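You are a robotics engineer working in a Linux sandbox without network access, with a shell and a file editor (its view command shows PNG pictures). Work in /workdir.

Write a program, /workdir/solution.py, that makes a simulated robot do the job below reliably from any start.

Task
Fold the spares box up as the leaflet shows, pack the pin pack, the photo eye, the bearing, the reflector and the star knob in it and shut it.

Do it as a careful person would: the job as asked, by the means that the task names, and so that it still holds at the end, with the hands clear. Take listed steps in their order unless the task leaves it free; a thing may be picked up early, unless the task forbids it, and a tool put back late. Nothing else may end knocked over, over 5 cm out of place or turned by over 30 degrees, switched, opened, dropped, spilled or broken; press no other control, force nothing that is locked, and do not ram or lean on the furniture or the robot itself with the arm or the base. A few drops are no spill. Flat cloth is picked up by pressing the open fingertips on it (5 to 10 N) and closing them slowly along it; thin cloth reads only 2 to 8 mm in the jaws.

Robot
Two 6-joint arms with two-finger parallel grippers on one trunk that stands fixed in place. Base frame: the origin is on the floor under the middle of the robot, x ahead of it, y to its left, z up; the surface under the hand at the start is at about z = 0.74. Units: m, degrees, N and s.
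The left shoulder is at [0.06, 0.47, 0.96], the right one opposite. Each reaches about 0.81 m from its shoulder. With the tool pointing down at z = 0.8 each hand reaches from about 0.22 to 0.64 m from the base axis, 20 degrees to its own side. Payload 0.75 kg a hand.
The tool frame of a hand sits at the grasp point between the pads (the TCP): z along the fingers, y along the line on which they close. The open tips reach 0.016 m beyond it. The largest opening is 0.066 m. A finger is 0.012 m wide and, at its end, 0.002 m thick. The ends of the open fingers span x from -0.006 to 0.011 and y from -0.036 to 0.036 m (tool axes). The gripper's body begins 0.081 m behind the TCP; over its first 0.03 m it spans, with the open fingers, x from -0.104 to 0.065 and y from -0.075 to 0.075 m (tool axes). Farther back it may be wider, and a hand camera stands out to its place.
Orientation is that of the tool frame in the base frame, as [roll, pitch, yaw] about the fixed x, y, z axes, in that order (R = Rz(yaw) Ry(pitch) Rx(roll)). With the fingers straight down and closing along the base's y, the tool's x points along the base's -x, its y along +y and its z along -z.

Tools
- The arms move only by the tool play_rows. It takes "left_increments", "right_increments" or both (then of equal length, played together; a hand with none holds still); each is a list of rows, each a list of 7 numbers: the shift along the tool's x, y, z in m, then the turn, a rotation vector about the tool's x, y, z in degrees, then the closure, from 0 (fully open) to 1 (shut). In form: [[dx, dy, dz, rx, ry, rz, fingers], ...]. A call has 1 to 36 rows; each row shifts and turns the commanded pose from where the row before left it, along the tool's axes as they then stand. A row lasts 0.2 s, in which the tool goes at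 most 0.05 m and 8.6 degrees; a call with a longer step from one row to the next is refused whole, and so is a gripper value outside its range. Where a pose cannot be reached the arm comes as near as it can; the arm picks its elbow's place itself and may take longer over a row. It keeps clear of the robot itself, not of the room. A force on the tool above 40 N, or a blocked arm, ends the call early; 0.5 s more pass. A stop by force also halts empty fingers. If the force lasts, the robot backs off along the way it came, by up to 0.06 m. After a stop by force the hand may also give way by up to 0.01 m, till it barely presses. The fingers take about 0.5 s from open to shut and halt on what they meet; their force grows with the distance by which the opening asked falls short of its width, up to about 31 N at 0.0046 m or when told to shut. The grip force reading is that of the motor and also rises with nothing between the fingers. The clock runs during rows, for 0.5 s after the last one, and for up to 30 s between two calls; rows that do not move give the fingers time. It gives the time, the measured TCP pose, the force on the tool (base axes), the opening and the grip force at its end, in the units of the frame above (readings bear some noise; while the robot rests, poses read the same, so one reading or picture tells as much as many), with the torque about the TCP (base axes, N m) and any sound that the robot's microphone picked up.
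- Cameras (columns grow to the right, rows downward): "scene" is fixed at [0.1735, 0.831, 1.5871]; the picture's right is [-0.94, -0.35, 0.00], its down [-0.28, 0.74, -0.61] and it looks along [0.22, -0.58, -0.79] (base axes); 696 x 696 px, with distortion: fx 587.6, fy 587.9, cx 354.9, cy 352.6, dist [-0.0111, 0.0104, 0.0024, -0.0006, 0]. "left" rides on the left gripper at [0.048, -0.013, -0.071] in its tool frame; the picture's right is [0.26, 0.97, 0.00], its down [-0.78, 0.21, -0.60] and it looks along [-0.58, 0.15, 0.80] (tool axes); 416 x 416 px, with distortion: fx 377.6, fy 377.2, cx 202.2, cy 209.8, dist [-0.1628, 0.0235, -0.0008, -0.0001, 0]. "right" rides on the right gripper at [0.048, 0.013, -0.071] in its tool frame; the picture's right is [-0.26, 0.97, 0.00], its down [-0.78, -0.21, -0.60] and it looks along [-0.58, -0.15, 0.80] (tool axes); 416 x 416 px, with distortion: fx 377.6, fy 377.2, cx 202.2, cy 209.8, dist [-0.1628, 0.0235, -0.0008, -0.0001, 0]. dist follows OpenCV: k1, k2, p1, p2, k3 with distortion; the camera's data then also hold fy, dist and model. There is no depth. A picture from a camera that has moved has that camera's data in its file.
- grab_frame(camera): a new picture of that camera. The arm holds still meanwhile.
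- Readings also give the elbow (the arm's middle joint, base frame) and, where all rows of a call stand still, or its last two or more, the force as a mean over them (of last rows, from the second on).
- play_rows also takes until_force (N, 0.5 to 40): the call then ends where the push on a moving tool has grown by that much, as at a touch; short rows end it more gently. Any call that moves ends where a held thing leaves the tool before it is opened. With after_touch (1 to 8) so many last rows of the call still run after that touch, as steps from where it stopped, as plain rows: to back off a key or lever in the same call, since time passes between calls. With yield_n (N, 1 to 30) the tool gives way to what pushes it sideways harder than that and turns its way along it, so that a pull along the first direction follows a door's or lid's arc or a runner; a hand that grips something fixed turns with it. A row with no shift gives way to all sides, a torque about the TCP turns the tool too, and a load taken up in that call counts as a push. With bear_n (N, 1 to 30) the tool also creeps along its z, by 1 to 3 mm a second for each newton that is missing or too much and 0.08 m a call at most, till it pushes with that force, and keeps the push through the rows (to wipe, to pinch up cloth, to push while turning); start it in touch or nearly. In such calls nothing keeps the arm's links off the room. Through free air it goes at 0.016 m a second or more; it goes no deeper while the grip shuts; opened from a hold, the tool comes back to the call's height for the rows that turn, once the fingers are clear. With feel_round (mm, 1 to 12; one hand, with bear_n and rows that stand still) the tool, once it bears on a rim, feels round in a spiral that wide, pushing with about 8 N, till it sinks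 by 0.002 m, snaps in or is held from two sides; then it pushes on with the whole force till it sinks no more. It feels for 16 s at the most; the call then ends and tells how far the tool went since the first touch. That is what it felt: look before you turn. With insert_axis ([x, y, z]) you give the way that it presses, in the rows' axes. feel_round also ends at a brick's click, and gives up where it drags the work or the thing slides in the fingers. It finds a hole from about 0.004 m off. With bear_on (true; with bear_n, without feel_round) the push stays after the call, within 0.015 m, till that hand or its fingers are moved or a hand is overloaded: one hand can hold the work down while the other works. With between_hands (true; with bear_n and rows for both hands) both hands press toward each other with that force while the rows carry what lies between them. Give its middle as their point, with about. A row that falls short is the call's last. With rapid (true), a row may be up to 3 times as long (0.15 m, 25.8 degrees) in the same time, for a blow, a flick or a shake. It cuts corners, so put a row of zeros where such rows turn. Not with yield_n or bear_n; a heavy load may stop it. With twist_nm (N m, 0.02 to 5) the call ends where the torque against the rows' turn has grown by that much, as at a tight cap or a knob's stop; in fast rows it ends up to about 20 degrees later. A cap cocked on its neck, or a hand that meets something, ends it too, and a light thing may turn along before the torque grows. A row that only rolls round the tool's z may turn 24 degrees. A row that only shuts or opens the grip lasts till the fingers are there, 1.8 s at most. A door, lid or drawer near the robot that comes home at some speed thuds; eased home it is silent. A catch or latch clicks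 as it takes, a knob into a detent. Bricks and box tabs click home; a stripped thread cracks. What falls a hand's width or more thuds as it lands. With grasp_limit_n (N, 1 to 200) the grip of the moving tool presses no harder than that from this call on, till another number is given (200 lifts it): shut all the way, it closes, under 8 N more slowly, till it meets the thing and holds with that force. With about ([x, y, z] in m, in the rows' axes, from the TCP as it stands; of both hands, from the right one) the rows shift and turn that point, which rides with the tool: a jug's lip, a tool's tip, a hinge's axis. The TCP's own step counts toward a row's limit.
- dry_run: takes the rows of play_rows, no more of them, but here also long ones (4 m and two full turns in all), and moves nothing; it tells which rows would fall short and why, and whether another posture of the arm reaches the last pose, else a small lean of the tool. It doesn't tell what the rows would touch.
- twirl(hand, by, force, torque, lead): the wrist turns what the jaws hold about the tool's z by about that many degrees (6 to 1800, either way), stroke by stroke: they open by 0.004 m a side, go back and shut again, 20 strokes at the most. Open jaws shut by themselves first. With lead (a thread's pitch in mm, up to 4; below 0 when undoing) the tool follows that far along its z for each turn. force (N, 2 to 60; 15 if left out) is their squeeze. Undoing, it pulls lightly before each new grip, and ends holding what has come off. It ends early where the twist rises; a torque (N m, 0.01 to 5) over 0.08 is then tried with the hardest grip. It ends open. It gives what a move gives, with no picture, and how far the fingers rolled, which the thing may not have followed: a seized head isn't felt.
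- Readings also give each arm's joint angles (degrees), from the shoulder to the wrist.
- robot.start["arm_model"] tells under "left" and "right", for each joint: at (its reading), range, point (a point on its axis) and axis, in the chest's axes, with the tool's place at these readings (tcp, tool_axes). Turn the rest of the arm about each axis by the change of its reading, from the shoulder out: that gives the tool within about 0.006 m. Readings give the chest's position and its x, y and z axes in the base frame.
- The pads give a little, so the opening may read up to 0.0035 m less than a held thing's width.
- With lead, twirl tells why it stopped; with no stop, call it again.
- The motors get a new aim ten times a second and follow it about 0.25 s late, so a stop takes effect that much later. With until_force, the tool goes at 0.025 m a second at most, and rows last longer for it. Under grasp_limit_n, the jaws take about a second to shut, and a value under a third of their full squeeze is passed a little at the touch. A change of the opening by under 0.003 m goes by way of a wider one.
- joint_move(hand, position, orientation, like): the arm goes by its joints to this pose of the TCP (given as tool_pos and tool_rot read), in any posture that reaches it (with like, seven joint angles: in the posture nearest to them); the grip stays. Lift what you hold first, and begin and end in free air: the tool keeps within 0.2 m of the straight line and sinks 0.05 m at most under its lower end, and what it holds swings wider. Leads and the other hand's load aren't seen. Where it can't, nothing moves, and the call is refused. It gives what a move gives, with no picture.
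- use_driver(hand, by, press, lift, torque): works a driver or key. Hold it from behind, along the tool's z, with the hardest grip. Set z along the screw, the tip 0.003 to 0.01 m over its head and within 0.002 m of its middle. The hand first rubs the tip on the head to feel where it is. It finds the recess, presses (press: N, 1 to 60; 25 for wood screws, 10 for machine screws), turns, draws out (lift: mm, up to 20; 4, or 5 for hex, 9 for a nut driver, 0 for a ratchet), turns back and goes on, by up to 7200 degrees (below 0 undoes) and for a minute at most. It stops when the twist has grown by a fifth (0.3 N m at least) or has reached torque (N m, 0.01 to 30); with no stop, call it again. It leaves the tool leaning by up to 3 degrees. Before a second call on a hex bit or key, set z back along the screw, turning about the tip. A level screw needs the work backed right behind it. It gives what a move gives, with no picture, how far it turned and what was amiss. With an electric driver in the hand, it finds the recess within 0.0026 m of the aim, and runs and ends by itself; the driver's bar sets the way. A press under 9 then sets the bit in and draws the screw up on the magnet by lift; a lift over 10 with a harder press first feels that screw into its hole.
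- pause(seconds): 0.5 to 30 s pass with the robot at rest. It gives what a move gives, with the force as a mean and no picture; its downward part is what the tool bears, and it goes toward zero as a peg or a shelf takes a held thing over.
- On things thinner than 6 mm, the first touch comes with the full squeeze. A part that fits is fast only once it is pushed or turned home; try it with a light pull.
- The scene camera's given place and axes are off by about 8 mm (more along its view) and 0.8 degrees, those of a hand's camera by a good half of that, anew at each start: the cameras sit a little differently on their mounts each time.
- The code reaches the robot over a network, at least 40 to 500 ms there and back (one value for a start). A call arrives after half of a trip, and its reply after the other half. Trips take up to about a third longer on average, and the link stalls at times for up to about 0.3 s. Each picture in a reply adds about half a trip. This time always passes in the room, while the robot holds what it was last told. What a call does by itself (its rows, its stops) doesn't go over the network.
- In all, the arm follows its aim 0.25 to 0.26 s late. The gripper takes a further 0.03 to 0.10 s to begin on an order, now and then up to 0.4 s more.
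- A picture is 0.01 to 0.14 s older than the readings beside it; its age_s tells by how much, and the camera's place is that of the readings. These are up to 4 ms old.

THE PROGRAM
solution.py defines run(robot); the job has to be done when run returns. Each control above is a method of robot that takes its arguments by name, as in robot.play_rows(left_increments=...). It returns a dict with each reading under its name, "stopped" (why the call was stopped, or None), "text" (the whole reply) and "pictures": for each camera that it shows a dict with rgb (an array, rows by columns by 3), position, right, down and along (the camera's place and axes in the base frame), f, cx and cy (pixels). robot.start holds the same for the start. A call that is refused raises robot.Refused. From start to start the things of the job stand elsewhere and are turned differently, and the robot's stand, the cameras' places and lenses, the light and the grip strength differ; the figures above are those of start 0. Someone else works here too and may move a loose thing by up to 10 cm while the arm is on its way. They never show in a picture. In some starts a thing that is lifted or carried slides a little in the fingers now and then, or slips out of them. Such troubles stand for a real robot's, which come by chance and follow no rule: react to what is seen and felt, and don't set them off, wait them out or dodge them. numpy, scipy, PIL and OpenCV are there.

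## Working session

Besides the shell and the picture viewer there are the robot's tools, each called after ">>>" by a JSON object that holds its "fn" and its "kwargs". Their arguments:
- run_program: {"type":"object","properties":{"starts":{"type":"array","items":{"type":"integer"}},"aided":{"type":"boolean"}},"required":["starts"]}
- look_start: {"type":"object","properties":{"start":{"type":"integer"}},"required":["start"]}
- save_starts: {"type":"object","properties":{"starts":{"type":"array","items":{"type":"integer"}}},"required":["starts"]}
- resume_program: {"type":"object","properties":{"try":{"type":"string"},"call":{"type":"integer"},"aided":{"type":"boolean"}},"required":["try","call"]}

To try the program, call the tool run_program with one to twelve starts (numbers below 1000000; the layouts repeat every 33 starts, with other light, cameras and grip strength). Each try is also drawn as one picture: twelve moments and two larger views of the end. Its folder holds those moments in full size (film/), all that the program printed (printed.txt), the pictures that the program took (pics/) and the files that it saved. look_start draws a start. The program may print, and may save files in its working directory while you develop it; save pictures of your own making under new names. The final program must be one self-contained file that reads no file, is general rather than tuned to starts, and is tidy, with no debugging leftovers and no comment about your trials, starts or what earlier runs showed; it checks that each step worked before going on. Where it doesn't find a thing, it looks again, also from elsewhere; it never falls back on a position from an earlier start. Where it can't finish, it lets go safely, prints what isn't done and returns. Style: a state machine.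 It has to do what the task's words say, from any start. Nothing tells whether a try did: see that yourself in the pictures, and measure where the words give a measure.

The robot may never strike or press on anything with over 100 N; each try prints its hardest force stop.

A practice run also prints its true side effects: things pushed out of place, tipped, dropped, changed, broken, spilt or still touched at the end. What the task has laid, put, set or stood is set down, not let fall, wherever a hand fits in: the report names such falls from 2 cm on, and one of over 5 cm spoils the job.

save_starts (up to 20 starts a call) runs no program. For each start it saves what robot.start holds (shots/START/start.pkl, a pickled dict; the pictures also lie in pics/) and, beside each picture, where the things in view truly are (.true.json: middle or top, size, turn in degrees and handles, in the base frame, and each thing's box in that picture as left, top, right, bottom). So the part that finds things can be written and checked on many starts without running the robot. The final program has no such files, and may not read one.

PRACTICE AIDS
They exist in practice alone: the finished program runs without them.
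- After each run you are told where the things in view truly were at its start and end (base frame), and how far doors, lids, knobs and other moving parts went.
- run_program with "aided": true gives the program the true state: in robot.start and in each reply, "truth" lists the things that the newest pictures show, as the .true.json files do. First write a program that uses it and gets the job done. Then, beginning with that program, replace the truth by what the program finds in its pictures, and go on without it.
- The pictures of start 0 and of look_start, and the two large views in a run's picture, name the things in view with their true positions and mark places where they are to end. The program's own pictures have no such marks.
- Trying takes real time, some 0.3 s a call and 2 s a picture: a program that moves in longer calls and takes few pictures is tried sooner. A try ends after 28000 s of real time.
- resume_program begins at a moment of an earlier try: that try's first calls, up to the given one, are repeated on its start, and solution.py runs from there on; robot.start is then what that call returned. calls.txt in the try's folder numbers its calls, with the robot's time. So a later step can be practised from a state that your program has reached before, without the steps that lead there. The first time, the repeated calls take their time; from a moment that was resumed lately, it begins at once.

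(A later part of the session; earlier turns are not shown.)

```bash
cd /workdir && sed -n '/clear_stand/,$p' runs/066_start20/log.txt | cut -c1-190 | head -70; echo ------; sed -n '/crease_lid/,$p' runs/066_start26/log.txt | cut -c1-170 | head -90
```

```text
#169 t=372 [562s cpu 28] clear_stand
 #169 take reflector [480.4 -90.1] right [86. 15.  0.]
   spot reflector r True [478.9 -86.8] err [7.1 2.8] 1 z8 tilt0
 #181 take star knob [554.9  -2.9] right [43.3 24.   0. ]
   spot star knob r True [554.6  -0. ] err [4.4 3. ]  z12 tilt0
#184 making room for the folded box: the right hand cannot reach [555.  -0.   7.]
#184 t=411 [604s cpu 29] recover
  #188 look s 546/50 err[3.6 3.8] 0.4 front ear+=-27(-31) 
#188 t=420 [615s cpu 30] clear_stand
 #188 take star knob [553.9  -1.1] right [43.5 24.   0. ]
   spot star knob r True [554.2  -0.1] err [4.8 3.1]  z12 tilt0
   MSG#192 stopped in row 5 (right hand): the force on the tool passed its limit at 40 N (the readings are from after the stop); the commande
#192 making room for the folded box: stopped in row 5 (right hand): the force on the tool passed its limit at 40 N 
#192 t=432 [626s cpu 31] recover
  #196 look s 546/43 err[3.6 3.8] 0.4 front ear+=-27(-31) 
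#196 t=440 [636s cpu 32] clear_stand
 #196 take star knob [553.9  -1.2] right [43.5 24.   0. ]
   spot star knob r True [554.1   0. ] err [4.9 3. ]  z12 tilt0
#199 making room for the folded box: the right hand cannot reach [554.   0.   7.]
#199 t=450 [645s cpu 32] recover
  #203 look s 544/42 err[3.6 3.8] 0.4 front ear+=-27(-31) 
#203 t=459 [655s cpu 33] clear_stand
 #203 take star knob [554.1  -1.2] right [43.5 24.   0. ]
   spot star knob r True [554.3  -0.2] err [4.7 3.2]  z12 tilt0
#207 making room for the folded box: the fingers came down on the star knob
#207 t=470 [665s cpu 34] recover
   MSG#208 stopped in row 3 (right hand): the force on the tool passed its limit at 40 N (the readings are from after the stop); the commande
#208 making room for the folded box: stopped in row 3 (right hand): the force on the tool passed its limit at 40 N 
  #212 look s 540/50 err[3.5 3.8] 0.4 front ear+=-27(-31) 
#212 t=480 [676s cpu 35] clear_stand
 #212 take star knob [554.1  -1.3] right [43.5 24.   0. ]
   spot star knob r True [554.3  -0.1] err [4.7 3.1]  z12 tilt0
#216 making room for the folded box: the fingers came down on the star knob
#216 Not done: making room for the folded box, folding in the front ears, lifting the front wall, rolling the front
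END #219 t=500 real 693s cpu 36s clear_stand {'survey': 1, 'calibrate': 2, 'make_room': 1, 'fold_sides': 13, 'clear_stand': 6}
------
#316 t=632 [963s cpu 48] crease_lid
 #316 work wing- 0 along0 pitch0 at [387.6   5.5] 1
  #319 look l 132/57 err[-0.5  2. ] -0.1  
  #321 look l 54/30 err[-0.7  1.3] 0.0  
  #334 look l+s 445/52 err[0.5 0.2] -0.1 wing-=7(1) ->wing-=7
 #334 work wing- 7 along0 pitch0 at [389.5   4.8] 1
  #336 look l 60/30 err[0.2 0.3] -0.1 wing-=6(1) 
  #344 look l+s 450/46 err[-0.1 -0.5] -0.3 wing-=16(0) ->wing-=16
  WRONG wing- 16->0
 #344 work wing- 0 along0 pitch0 at [390.1   5.5] 1
  #346 look l 52/34 err[-0.3  0.3] -0.3  
  #358 look l+s 453/51 err[ 0.3 -0.4] -0.4 wing-=8(0) ->wing-=8
 #358 work wing- 8 along0 pitch0 at [391.7   4.4] 1
  #360 look l 63/31 err[ 0.1 -0.2] -0.4 wing-=8(0) 
  #368 look l+s 453/47 err[ 0.1 -1.3] -0.6 wing-=16(2) ->wing-=16
 #368 work wing- 0 along0 pitch0 at [391.9   4.3] 2
  #370 poor fit 47/35
  #370 look l 47/35 err[-0.3 -0.1] -0.6  
  #383 look l+s 455/53 err[-0.1 -1.1] -0.9 wing-=12(0) ->wing-=12
 #383 work wing- 12 along0 pitch0 at [392.1   4.1] 2
  #385 look l 69/32 err[-0.4 -0.9] -0.9 wing-=12(0) 
  #393 look l+s 458/47 err[-0.1 -1.1] 0.1 wing-=16(0) ->wing-=16
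  WRONG wing- 16->0
 #393 work wing- 0 along0 pitch0 at [393.1   3.1] 2
  #395 poor fit 44/38
  #395 look l 44/38 err[-0.4  0.3] 0.1  
  #410 look l+s 457/49 err[ 0.4 -1.2] 0.0 wing-=12(0) ->wing-=12
 #410 work wing- 12 along0 pitch0 at [394.6   2.2] 2
  #412 look l 67/33 err[ 0.1 -1.2] 0.0 wing-=12(0) 
  #420 look l+s 451/52 err[ 0.7 -1.1] -0.4 wing-=17(1) ->wing-=17
  WRONG wing- 17->1
 #420 work wing- 0 along0 pitch0 at [393.3   3.1] 2
  #422 poor fit 41/36
  #422 look l 41/36 err[0.1 0.2] -0.3  
  #435 look l+s 454/49 err[-0.2 -1.2] -0.3 wing-=13(0) ->wing-=13
 #435 work wing- 13 along0 pitch0 at [393.2   3.2] 2
  #437 look l 65/35 err[-0.6 -1.3] -0.3 wing-=12(0) 
  #445 look l+s 450/47 err[ 0.4 -1.8] -0.3 wing-=17(2) ->wing-=17
  WRONG wing- 17->2
 #445 work wing- 0 along0 pitch0 at [394.6   2.8] 2
  #447 poor fit 43/39
  #448 look l+s 357/44 err[ 0.5 -1.3] -0.1  
  #463 look l+s 459/44 err[ 0.6 -1. ] -0.3 wing-=16(11) ->wing-=16
 #463 work wing- 16 along0 pitch0 at [397.4   2. ] 2
  #465 look l 73/29 err[ 0.5 -0.6] -0.4 wing-=17(11) 
   MSG#470 stopped in row 3 (left hand): the held thing left the tool; the commanded pose is now the measured one
  #474 look l+s 440/43 err[-0.1 -0.8] -0.9  ->wing-=45
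 #474 work wing- 45 along0 pitch0 at [406.1  -2.2] -1
  #476 look l 99/29 err[-0.2  0.3] -1.2  
  #483 look l+s 411/56 err[ 0.4 -0.6] -0.9  ->wing-=70
 #483 work wing- 70 along0 pitch0 at [406.6  -2.4] -1
  #485 look l 78/36 err[0.8 0.3] -1.1  
  #494 look l+s 422/75 err[ 0.9 -0.1] 0.3  ->wing-=91
 #494 work wing+ -0 along0 pitch0 at [410.1  -3.9] -1
  #496 look l 111/17 err[0.  2.7] 0.3  
  #498 look l 71/6 err[-0.1  3.4] 0.3  
  #511 look l+s 322/28 err[ 2.  -1.6] 0.0 wing+=20(8) ->wing+=20
 #511 work wing+ 20 along0 pitch0 at [407.   -4.4] -1
  #513 look l 80/8 err[ 0.5 -0. ] -0.3 wing+=18(8) 
  #523 look l+s 329/23 err[ 1.5 -0.6] -0.0 wing+=18(6) ->wing+=18
 #523 work wing+ 0 along0 pitch0 at [405.5  -3.4] -1
  #525 look l 63/13 err[1.1 1.6] 0.4 wing+=0(6) 
  #540 look l+s 305/27 err[ 1.7 -0.7] -0.1 wing+=18(13) ->wing+=18
 #540 work wing+ 18 along0 pitch0 at [403.3  -3.3] -1
  #542 look l 84/4 err[0.8 1.2] -0.2 wing+=18(13) 
  #550 look l+s 280/33 err[ 1.3 -0.6] -0.1  ->wing+=59
#550 Not done: creasing the wings and the flap, raising the back wall, packing the parts, shutting the lid.
END #553 t=1005 real 1447s cpu 71s crease_lid {'survey': 1, 'calibrate': 2, 'make_room': 1, 'fold_sides': 13, 'clear_stand': 3, 'fold_front_ears': 5, 'lift_front': 3, 'ro
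```

```bash
cd /workdir && sed -n '/crease_lid/,$p' runs/066_start30/log.txt | cut -c1-150 | grep -v "look l " | head -60; cat tmp/ov.py; cat tmp/calls.py; python tmp/ov.py f 066_start26:319,321,334,336,346,498,511,513
```

```text
#394 t=833 [1121s cpu 62] crease_lid
 #394 work wing- 0 along0 pitch0 at [392.3   1.2] 0
  #413 look l+s 425/55 err[14.8  0.5] 0.9 wing-=4(0) ->wing-=4
 #413 work wing- 4 along0 pitch0 at [392.2   1.5] 0
  #424 look l+s 431/53 err[14.6 -0.1] 0.6 wing-=5(0) ->wing-=5
 #424 work wing- 5 along0 pitch0 at [392.4   2.1] 0
  #434 look l+s 439/56 err[14.4 -1.1] 0.4 wing-=11(0) ->wing-=11
 #434 work wing- 0 along0 pitch0 at [390.6   4.1] 1
  #448 look l+s 444/50 err[14.9 -0.1] 0.4 wing-=5(0) ->wing-=5
 #448 work wing- 5 along0 pitch0 at [391.1   4.1] 1
  #458 look l+s 437/54 err[14.8 -0.8] 0.3 wing-=11(0) ->wing-=11
 #458 work wing- 0 along0 pitch0 at [390.2   4.8] 1
  #473 look l+s 442/56 err[15.2 -0.1] 0.2 wing-=5(1) ->wing-=5
 #473 work wing- 5 along0 pitch0 at [389.8   5.1] 1
  #483 look l+s 436/58 err[14.4 -1.7] 0.0 wing-=12(0) ->wing-=12
 #483 work wing- 0 along0 pitch0 at [389.6   6.7] 1
  #498 look l+s 442/53 err[14.7 -0.7] 0.0 wing-=5(0) ->wing-=5
 #498 work wing- 5 along0 pitch0 at [390.3   6.7] 1
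  #508 look l+s 437/45 err[14.7 -1.3] -0.1 wing-=13(1) ->wing-=13
 #508 work wing- 0 along0 pitch0 at [389.3   9.3] 1
  #523 look l+s 455/38 err[15.3 -0.9] -0.2  ->wing-=13
 #523 work wing- 13 along0 pitch0 at [392.7   7.9] 1
  #533 look l+s 422/53 err[14.6 -0.2] 0.5  ->wing-=49
 #533 work wing- 49 along0 pitch0 at [396.4   5.2] 1
  #544 look l+s 496/58 err[14.5  1. ] 0.6  ->wing-=92
 #544 work wing+ -0 along0 pitch0 at [399.5   4. ] 0
  #559 look l+s 595/36 err[14.9  0.1] 0.3  ->wing+=10
 #559 work wing+ 10 along0 pitch0 at [397.1   3.9] 1
   MSG#566 stopped in row 3 (left hand): the held thing left the tool; the commanded pose is now the measured one
  #570 look l+s 555/41 err[15.6  0.5] 1.0  ->wing+=39
 #570 work wing+ 39 along0 pitch0 at [385.4   1.5] 4
  #579 look l+s 454/25 err[15.3 -0.2] 0.7  ->wing+=71
 #579 work wing+ 71 along0 pitch0 at [380.7   3.2] 4
  #590 look l+s 450/13 err[15.  -0.4] 0.9  ->wing+=95
 #590 work flap 0 along0 pitch0 at [376.    3.4] 5
  #608 look l+s 302/5 err[15.9  0.3] 0.9  ->flap=8
 #608 work flap 8 along0 pitch0 at [376.1   0.7] 5
  #618 look l+s 347/5 err[15.1  0.7] 0.9  ->flap=49
#618 Not done: creasing the wings and the flap, raising the back wall, packing the parts, shutting the lid.
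END #621 t=1215 real 1616s cpu 81s crease_lid {'survey': 1, 'calibrate': 2, 'make_room': 1, 'fold_sides': 16, 'clear_stand': 9, 'fold_front_ears': 6, 
"""ov.py [t] RUN:n,n ... overlays of refits (t: with the true folds)"""
_a=__import__('sys').argv[1:]; __name__='x'; exec(open('/workdir/tmp/relook.py').read())
ims=[]; T=False
for a in _a:
    if a in 'tf': T=a=='t'; continue
    run,ns=a.split(':'); G=groups(log(run))
    for n in ns.split(','):
        grp=min(G,key=lambda g:abs(g[-1]['n']-int(n)))
        if T:
            for e in grp: e['belief']['x'][FOLDS]=[grp[-1]['fold'][k] for k in CREASES]; e['unsure']={}
        b,views=refit(grp); print(n,b.matched.sum(),b.missed.sum(),{k:(round(b.box.fold[k]),round(t),int(b.matched[NAMES.index(k)]),int(b.missed[NAMES.index(k)])) for k,t in grp[-1]['fold'].items() if abs(t-b.box.fold[k])>3})
        ims+=[label(overlay(b,v),n) for v in views]
sheet(ims,cols=min(3,len(ims)),size=520)
"""calls.py RUN from to : per call the commanded and true tip in box axes"""
exec(open('/workdir/tmp/lg.py').read())
run,a,b=sys.argv[1],int(sys.argv[2]),int(sys.argv[3])
for c in pickle.load(open(f'/workdir/runs/{run}/calls.pkl','rb')):
    if not a<=c['n']<=b: continue
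    bp,bR=c['box']; r=c['r']
    hands=[h for h in HANDS if h+'_increments' in c['kw']] 
    if len(sys.argv)>4: hands=list(HANDS) if sys.argv[4]=='b' else [sys.argv[4]]
    print(f"#{c['n']} t={r['time']:.0f} {c['who'][1]}",(r['stopped'] or '')[:40],'CLICK'*r['text'].count('click'),end=' ')
    for h in hands:
        p,R=forward(h,inverse(h,*read_pose(r,h))+c['off'][h]); cp,cR,gap,push=c['cmd'][h]
        print(h[0],len(c['kw'].get(h+'_increments',[])),'cmd',(cp-bp)@bR,'is',(p-bp)@bR,'rot',rotvec(R@cR.T)@bR,f"gap {gap:.0f}/{r[h+'_opening']*1000:.1f} sq{r[h+'_finger_force']:.0f}",'push',push@bR,'F',np.array(r[h+'_contact_force'])@bR,'T',np.round(np.array(r[h+'_wrist_torque'])@bR*10),end=' | ')
    print()
319 130 59 {'front ear+': (85, 90, 0, 0), 'front ear-': (82, 90, 0, 0)}
321 54 30 {'front ear+': (85, 90, 0, 0), 'front ear-': (82, 90, 0, 0)}
334 446 51 {'front ear+': (85, 90, 0, 0), 'front ear-': (82, 90, 0, 0), 'wing-': (7, 1, 79, 0)}
336 61 29 {'front ear+': (85, 90, 0, 0), 'front ear-': (82, 90, 0, 0), 'wing-': (6, 1, 34, 2)}
346 52 34 {'front ear+': (85, 90, 0, 0), 'front ear-': (82, 90, 0, 0)}
498 71 6 {'front ear+': (85, 90, 0, 0), 'front ear-': (82, 90, 0, 0)}
511 318 28 {'front ear+': (85, 90, 0, 0), 'wing+': (19, 8, 76, 7), 'front ear-': (82, 90, 0, 0)}
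513 80 8 {'front ear+': (85, 90, 0, 0), 'wing+': (18, 8, 39, 3), 'front ear-': (82, 90, 0, 0)}
```

View /workdir/tmp/m.png

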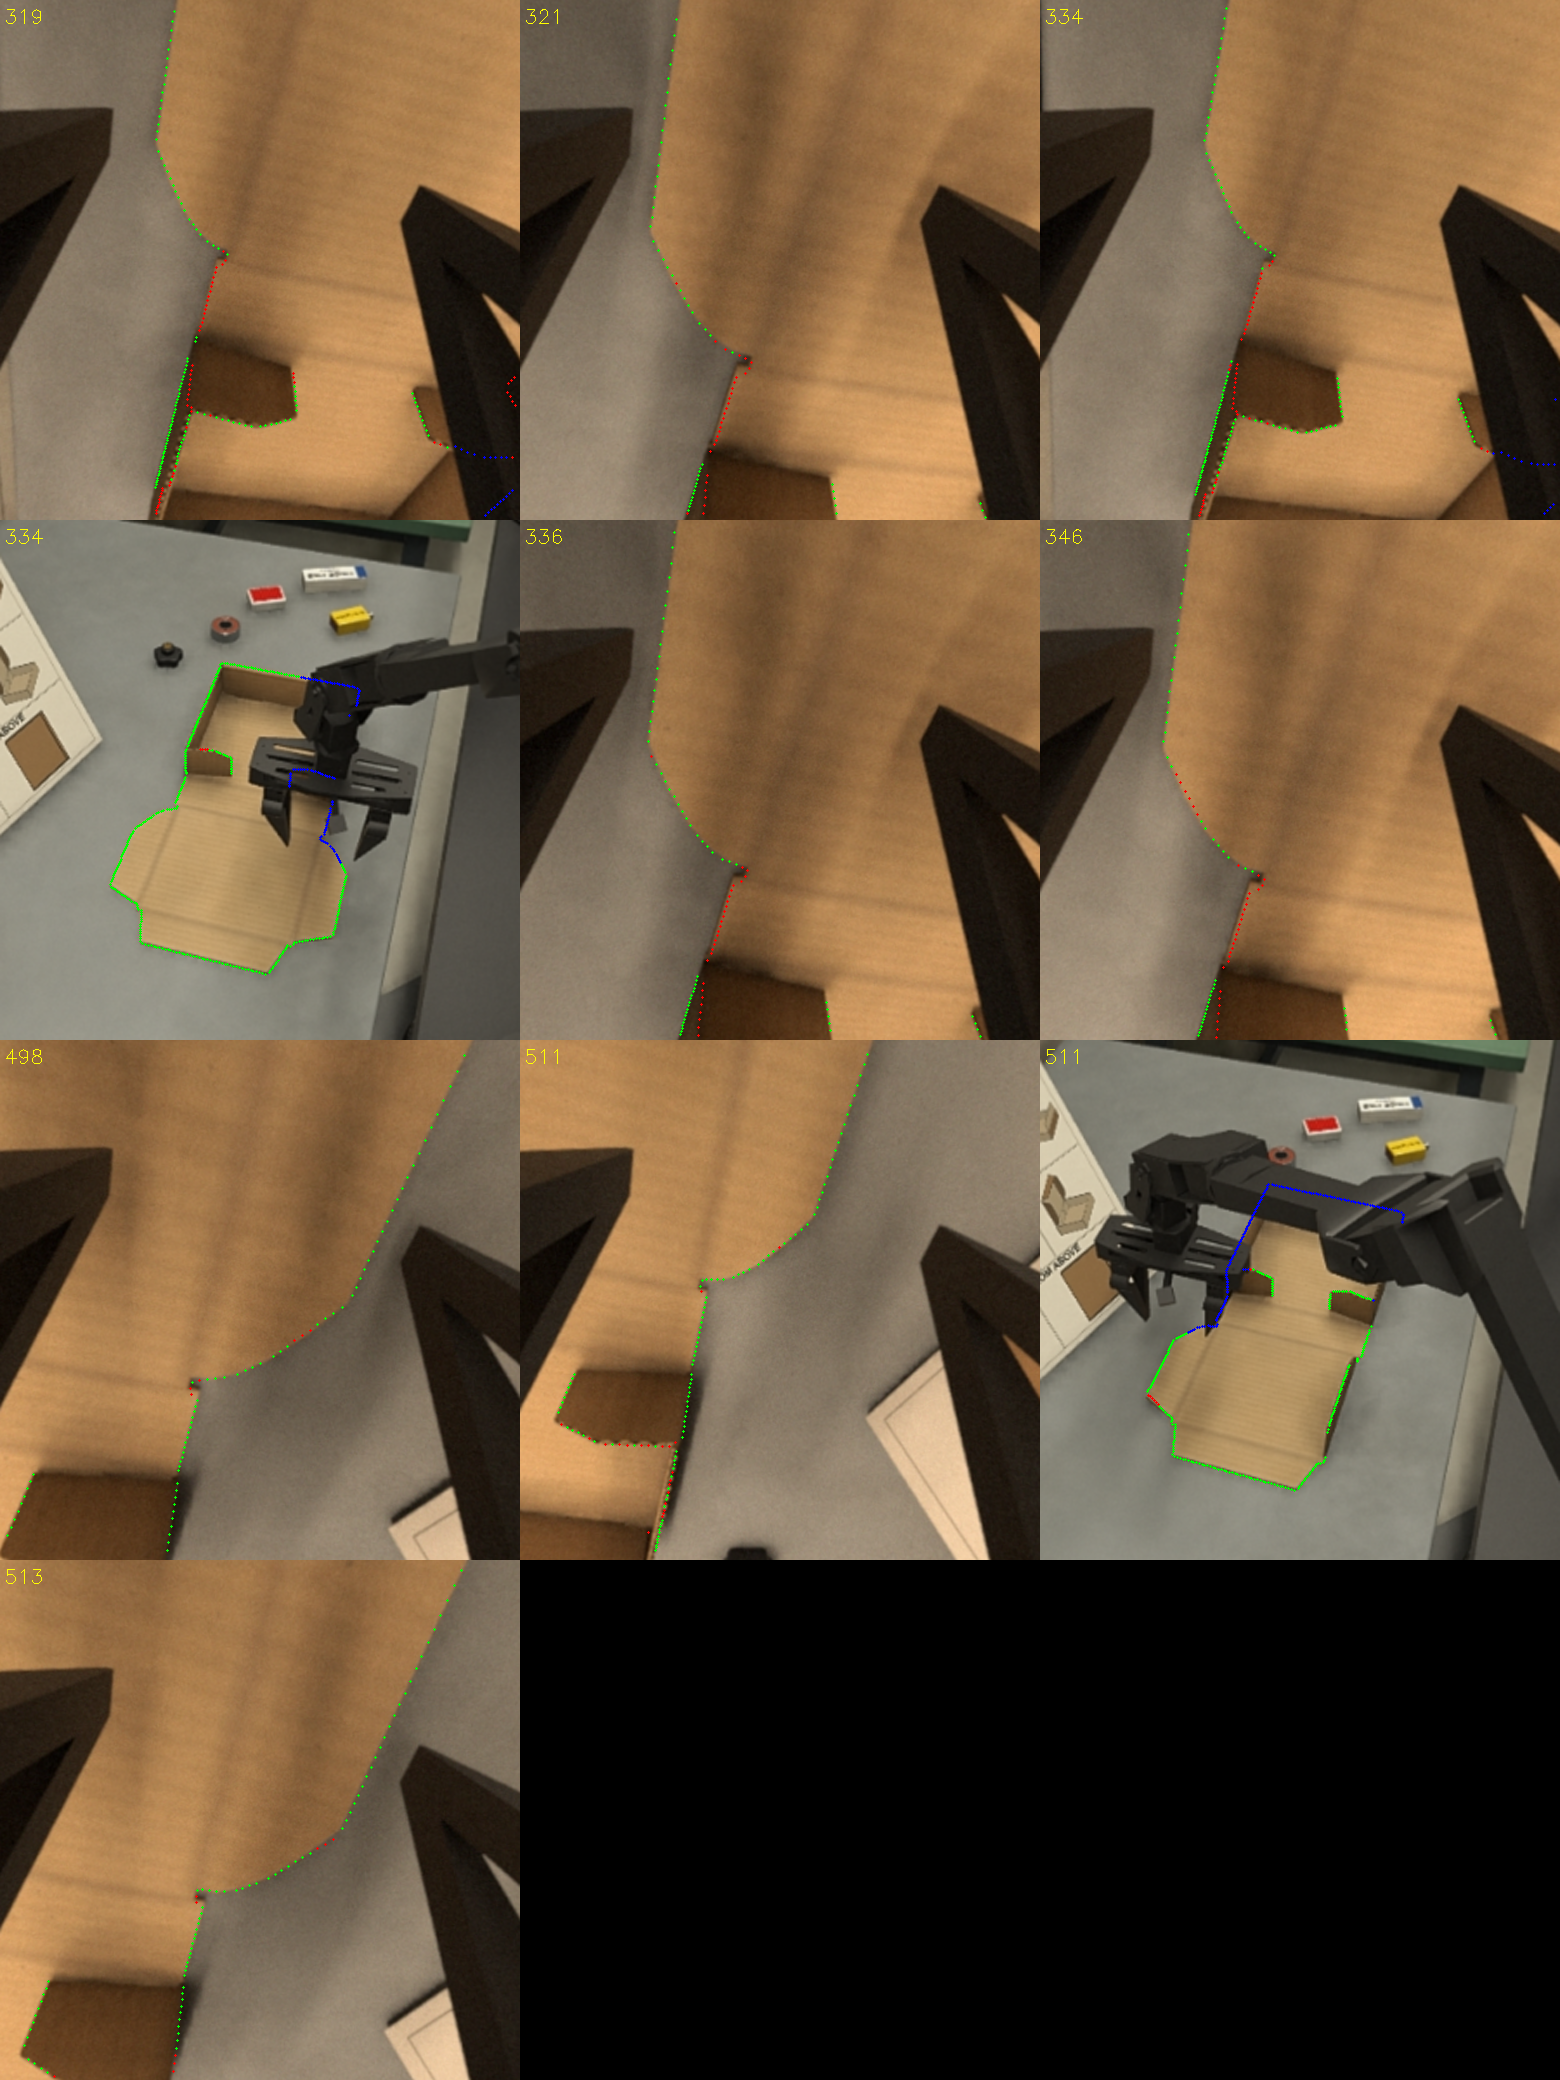

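```bash
cd /workdir && python tmp/calls.py 066_start26 320 333 | cut -c1-210; echo; python tmp/calls.py 066_start26 448 462 | cut -c1-210; echo; python tmp/calls.py 066_start30 398 412 | cut -c1-210;  echo; python tmp/calls.py 066_start30 510 522 | cut -c1-210; for s in 25 32 48 49 33 34 38; do echo $s; sed -n '/crease_lid/,/raise_back/p' runs/066_start$s/log.txt | grep -E "l\+s" | sed -E 's/.*err\[[^]]*\] [-0-9.]+ //' | tr '\n' ';'; echo; done
```

```text
#320 t=642 work   l 3 cmd [-88.5 200.   12.2] is [-89.2 199.9  14.4] rot [-0.3 -0.  -0.3] gap 66/65.9 sq0 push [0. 0. 0.] F [ 1.9 -1.5  2.8] T [ 0.  1. -0.] | 
#322 t=643 work   l 1 cmd [-88.5 200.    5.3] is [-88.5 200.    4.6] rot [ 0.1 -0.3 -0.1] gap 66/65.9 sq0 push [0. 0. 0.] F [-5.1  4.9  3.8] T [ 1.  1. -0.] | 
#323 t=645 work   l 6 cmd [-88.5 200.    2.3] is [-87.3 199.3   1.4] rot [-0.1 -0.5  0.1] gap 66/65.9 sq0 push [ -0.   0. -20.] F [ 1.5 -1.4 22. ] T [ 3. -4.  1.] | 
#324 t=645 ground_outer_finger   l 1 cmd [-88.5 200.    1.9] is [-87.3 199.3   1.4] rot [-0.2  0.1  0.1] gap 66/65.9 sq0 push [ -0.   0. -20.] F [ 3.4 -4.5 22. ] T [ 2.  5. -1.] | 
#325 t=646 ground_outer_finger   l 1 cmd [-88.5 200.    2.2] is [-87.4 199.3   1.4] rot [-0.2 -0.3  0.1] gap 66/65.9 sq0 push [ -0.   0. -20.] F [ 2.2 -1.1 23. ] T [ 2.  6. -1.] | 
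#326 t=647 ground_outer_finger   l 1 cmd [-88.5 200.    2.4] is [-87.4 199.3   1.5] rot [-0.1 -0.7  0.1] gap 66/65.9 sq0 push [ -0.   0. -20.] F [-1.2  1.  17.3] T [-0. -1. -0.] | 
#327 t=648 ground_outer_finger   l 1 cmd [-88.5 200.    2.6] is [-87.5 199.5   1.6] rot [-0.1 -0.7 -0.2] gap 66/65.9 sq1 push [ -0.   0. -20.] F [-1.4  2.2 16.9] T [-0. -8. -0.] | 
#328 t=649 stroke   l 3 cmd [-87.3 200.    2.6] is [-86.9 199.4   1.8] rot [ 0.1 -0.4 -0.2] gap 52/62.4 sq16 push [ -0.   0. -20.] F [-1.1  0.8 22.1] T [ 2. -6. -0.] | 
#329 t=653 stroke   l 16 cmd [-84.5 200.   10.9] is [-81.8 198.9   8.7] rot [ 0.2 -1.3 -0.2] gap 52/50.5 sq0 push [  3.   0. -20.] F [-5.   1.5 19.4] T [ 1. -6. -1.] | 
#330 t=657 stroke   
#331 t=658 unpin   l 3 cmd [-79.7 200.    9.3] is [-79.9 198.9   8.7] rot [ 0.3 -0.7 -0.1] gap 52/50.8 sq0 push [ 0.  0. -9.] F [-5.1  4.  15.4] T [ 1. -4.  0.] | 
#332 t=661 unpin   l 11 cmd [-88.2 200.   75. ] is [-88.4 200.5  73. ] rot [0.3 0.  0.3] gap 66/65.6 sq0 push [0. 0. 0.] F [-0.9  2.3 -5.1] T [-0. -0.  0.] | 

#449 t=836 work   l 1 cmd [-88.5 200.    5. ] is [-88.4 201.    4.9] rot [-0.   0.1 -0.3] gap 66/65.9 sq0 push [0. 0. 0.] F [-4.9  5.2  3. ] T [1. 1. 1.] | 
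#450 t=838 work   l 6 cmd [-88.5 200.    2. ] is [-88.3 201.2   0.7] rot [ 0.2 -0.1 -0.2] gap 66/65.9 sq0 push [  0.   0. -20.] F [ 2.  -1.6 17.7] T [ 2. -5.  0.] | 
#451 t=839 ground_outer_finger   l 1 cmd [-88.5 200.    1.6] is [-88.3 201.3   0.6] rot [ 0.2  0.6 -0.2] gap 66/65.9 sq0 push [  0.   0. -20.] F [ 2.5 -0.9 19.5] T [ 2. -6. -0.] | 
#452 t=840 ground_outer_finger   l 1 cmd [-88.5 200.    1.2] is [-88.3 201.3   0.8] rot [ 0.2  0.5 -0. ] gap 66/65.9 sq0 push [  0.   0. -20.] F [ 3.4 -2.7 22.5] T [ 2.  8. -1.] | 
#453 t=841 ground_outer_finger   l 1 cmd [-88.5 200.    1.4] is [-88.7 201.4   0.7] rot [0.2 0.2 0.1] gap 66/65.3 sq0 push [  0.   0. -20.] F [ 0.2  1.3 19.4] T [ 0.  5. -0.] | 
#454 t=842 ground_outer_finger   l 1 cmd [-88.5 200.    1.6] is [-88.6 201.4   0.6] rot [0.1 0.  0.3] gap 66/65.3 sq0 push [  0.   0. -20.] F [-1.3  1.8 18.9] T [ 0.  4. -0.] | 
#455 t=842 ground_outer_finger   l 1 cmd [-88.5 200.    1.9] is [-88.6 201.5   0.6] rot [ 0.1 -0.3  0.3] gap 66/65.3 sq0 push [  0.   0. -20.] F [ 0.2  0.5 18.4] T [1. 0. 1.] | 
#456 t=843 ground_outer_finger   l 1 cmd [-88.5 200.    2.1] is [-88.6 201.8   0.9] rot [-0.1 -0.2 -0.3] gap 66/65.9 sq0 push [  0.   0. -20.] F [-3.1  3.4 20.8] T [ 1. -9.  1.] | 
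#457 t=844 stroke   l 3 cmd [-87.3 200.    2.1] is [-88.  201.8   1.3] rot [ 0.2  0.1 -0.3] gap 52/60.2 sq15 push [  0.   0. -20.] F [-2.   2.8 18.8] T [ 1. -7. -1.] | 
#458 t=848 stroke   l 16 cmd [-85.7 200.   10.1] is [-86.2 201.1   9.3] rot [ 0.4 -0.4 -0.4] gap 52/58.3 sq14 push [  3.   0. -20.] F [-7.9  4.5 20.7] T [ 1. -7.  1.] | 
#459 t=852 stroke   
#460 t=854 unpin   l 3 cmd [-84.4 200.   10.1] is [-85.4 201.4   8.8] rot [ 0.3  0.1 -0.4] gap 52/51.6 sq0 push [ 0.  0. -9.] F [-2.4  1.3  9.1] T [ 1. -2.  1.] | 
#461 t=857 unpin   l 11 cmd [-89.1 200.   75. ] is [-89.4 199.3  72.3] rot [ 0.3  0.1 -0.2] gap 66/65.9 sq0 push [0. 0. 0.] F [ 0.1  2.3 -4.6] T [-1.  0. -1.] | 

#398 t=842 work   l 3 cmd [-88.5 200.   11.7] is [-86.1 199.9  14.8] rot [-0.  -0.2 -0.3] gap 66/66.0 sq0 push [0. 0. 0.] F [1.7 0.1 3. ] T [ 0.  1. -0.] | 
#400 t=843 work   l 1 cmd [-88.5 200.    5.5] is [-88.3 200.3   4.8] rot [-0.1 -0.   0.2] gap 66/66.0 sq0 push [0. 0. 0.] F [1.1 0.6 3. ] T [ 1.  0. -2.] | 
#401 t=845 work   l 6 cmd [-88.5 200.    2.5] is [-88.9 200.8   1.4] rot [-0.  -0.2  0. ] gap 66/66.0 sq0 push [ -0.   0. -20.] F [ 0.3 -1.5 21.3] T [ 2. -8. -0.] | 
#402 t=846 ground_outer_finger   l 1 cmd [-88.5 200.    2.1] is [-88.8 200.8   1.4] rot [ 0.1  0.4 -0.2] gap 66/65.8 sq0 push [ -0.   0. -20.] F [ 1.3 -2.1 21.5] T [ 3. -6.  0.] | 
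#403 t=847 ground_outer_finger   l 1 cmd [-88.5 200.    1.7] is [-88.9 201.2   1.5] rot [0.2 0.4 0.5] gap 66/66.0 sq0 push [ -0.   0. -20.] F [ 4.  -3.3 25.2] T [ 2. 11. -2.] | 
#404 t=848 ground_outer_finger   l 1 cmd [-88.5 200.    1.9] is [-88.9 201.2   1.5] rot [0.2 0.  0.6] gap 66/65.8 sq0 push [ -0.   0. -20.] F [ 2.  -0.5 24.8] T [ 1. 10. -2.] | 
#405 t=849 ground_outer_finger   l 1 cmd [-88.5 200.    2.1] is [-89.  201.1   1.4] rot [-0.  -0.1  0.4] gap 66/65.5 sq0 push [ -0.   0. -20.] F [ 1.1 -1.2 22.6] T [2. 5. 1.] | 
#406 t=850 ground_outer_finger   l 1 cmd [-88.5 200.    2.4] is [-89.  201.5   1.2] rot [ 0.1 -0.3  0.1] gap 66/66.0 sq0 push [ -0.   0. -20.] F [-2.6  1.1 19.6] T [ 1. -7.  1.] | 
#407 t=851 stroke   l 3 cmd [-87.3 200.    2.4] is [-87.5 201.6   1.5] rot [-0.  -0.3 -0.1] gap 52/60.7 sq14 push [ -0.   0. -20.] F [-3.1  2.2 19.3] T [ 1. -7.  1.] | 
#408 t=855 stroke   l 16 cmd [-85.5 200.   10.5] is [-82.9 201.9   8.4] rot [ 0.2 -1.  -0.1] gap 52/51.0 sq0 push [  3.   0. -20.] F [-4.8  1.5 18.6] T [ 1. -5. -0.] | 
#409 t=859 stroke   
#410 t=860 unpin   l 3 cmd [-81.3 200.    9.1] is [-81.8 201.7   8.4] rot [ 0.2 -0.6  0. ] gap 52/51.5 sq0 push [ 0.  0. -9.] F [-2.9  3.4 10.3] T [ 1. -4.  0.] | 
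#411 t=863 unpin   l 11 cmd [-89.5 200.   75. ] is [-89.9 201.6  73.1] rot [ 0.  -0.3  0.4] gap 66/65.8 sq0 push [0. 0. 0.] F [ 0.7  0.9 -4.7] T [-1. -1.  0.] | 

#511 t=1022 work   l 1 cmd [-88.5 200.    4.8] is [-86.6 200.6   4.9] rot [ 0.  -0.1  0.2] gap 66/65.8 sq0 push [0. 0. 0.] F [-1.6  6.   3. ] T [ 1.  1. -1.] | 
#512 t=1024 work   l 6 cmd [-88.5 200.    1.8] is [-85.7 199.5   0.5] rot [ 0.  -0.4  0. ] gap 66/65.8 sq0 push [  0.  -0. -20.] F [ 0.7 -1.2 18.1] T [ 1. -4.  0.] | 
#513 t=1025 ground_outer_finger   l 1 cmd [-88.5 200.    1.4] is [-85.8 199.5   0.4] rot [0.  0.2 0. ] gap 66/65.8 sq0 push [  0.  -0. -20.] F [ 1.1 -0.4 23.8] T [-0.  6. -2.] | 
#514 t=1026 ground_outer_finger   l 1 cmd [-88.5 200.    1.6] is [-85.8 199.5   0.5] rot [ 0.1 -0.2  0. ] gap 66/65.8 sq0 push [  0.  -0. -20.] F [ 2.4 -1.2 20.9] T [-1.  6. -2.] | 
#515 t=1027 ground_outer_finger   l 1 cmd [-88.5 200.    1.9] is [-85.9 199.5   0.5] rot [ 0.1 -0.6  0. ] gap 66/65.5 sq0 push [  0.  -0. -20.] F [ 0.3 -0.5 19.9] T [ 0.  1. -0.] | 
#516 t=1028 ground_outer_finger   l 1 cmd [-88.5 200.    2.1] is [-86.1 199.7   0.6] rot [ 0.  -0.7 -0.2] gap 66/66.0 sq1 push [  0.  -0. -20.] F [-1.7  1.  19. ] T [ 1. -8.  0.] | 
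#517 t=1029 stroke   l 3 cmd [-87.3 200.    2.1] is [-87.  199.8   0.9] rot [ 0.3 -0.3 -0.2] gap 52/62.0 sq16 push [  0.  -0. -20.] F [-0.9  1.1 19.5] T [ 2. -7.  1.] | 
#518 t=1033 stroke   l 16 cmd [-84.7 200.   10.3] is [-87.8 199.8   8.6] rot [ 0.6 -0.6 -0.6] gap 52/55.5 sq12 push [  3.  -0. -20.] F [-9.6  2.6 22. ] T [ 1. -6.  0.] | 
#519 t=1037 stroke   
#520 t=1038 unpin   l 3 cmd [-82.  200.    9.9] is [-82.4 199.6   9.1] rot [ 0.5 -0.4 -0.5] gap 52/54.8 sq10 push [ 0.  0. -9.] F [ 0.1 -0.3 12.8] T [ 2. -3. -0.] | 
#521 t=1041 unpin   l 11 cmd [-88.3 200.   75. ] is [-87.3 200.2  73.5] rot [ 0.1 -0.5  0.4] gap 66/66.0 sq0 push [0. 0. 0.] F [ 0.6  0.2 -5.3] T [-1. -0.  0.] | 
25
 ->wing-=12; ->wing-=47; ->wing-=70; ->wing-=92;front ear+=85(90) ->wing+=6; ->wing+=37; ->wing+=69; ->wing+=97; ->flap=-0; ->flap=9; ->flap=48;
32
wing-=5(0) ->wing-=5;wing-=4(0) ->wing-=4;wing-=6(2) ->wing-=6; ->wing-=37; ->wing-=70; ->wing-=95; ->wing+=8; ->wing+=39; ->wing+=72;wing+=93(98) ->wing+=93; ->flap=6; ->flap=45;
48
 ->wing-=4;wing-=8(3) ->wing-=8; ->wing-=38; ->wing-=68;back ear+=97(101) front ear-=82(90) ->wing-=96;front ear+=85(90) wing+=14(9) ->wing+=14;front ear+=85(90) ->wing+=32;front ear+=85(90) ->wing+=73; ->wing+=96;back ear-=98(101) ->flap=9;back ear-=97(101) ->flap=51;
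49
wing-=11(3) ->wing-=11; ->wing-=36; ->wing-=71;back ear+=97(101) front ear-=84(90) ->wing-=96;wing+=15(10) ->wing+=15; ->wing+=38;wing+=69(72) ->wing+=69;back ear-=97(101) ->wing+=94;back ear-=97(101) ->flap=0;back ear-=97(101) ->flap=8;back ear-=97(101) ->flap=47;
33
back ear+=97(101) ->wing-=1; ->wing-=10; ->wing-=40; ->wing-=73; ->wing-=95;wing+=15(11) ->wing+=15;wing+=56(60) ->wing+=56; ->wing+=98; ->flap=9; ->flap=43;
34
 ->wing-=7; ->wing-=45; ->wing-=71; ->wing-=96;wing+=19(7) ->wing+=19; ->wing+=39; ->wing+=71;front ear+=86(90) wing+=94(98) ->wing+=94; ->flap=11;flap=49(52) ->flap=49;
38
 ->wing-=2; ->wing-=6; ->wing-=38; ->wing-=72;back ear+=97(100) front ear-=83(90) ->wing-=97;front ear+=86(90) ->wing+=10; ->wing+=39;front ear+=86(90) ->wing+=68;front ear+=86(90) wing+=93(98) ->wing+=93;wing+=95(98) ->flap=-1; ->flap=7;flap=42(45) ->flap=42;
```

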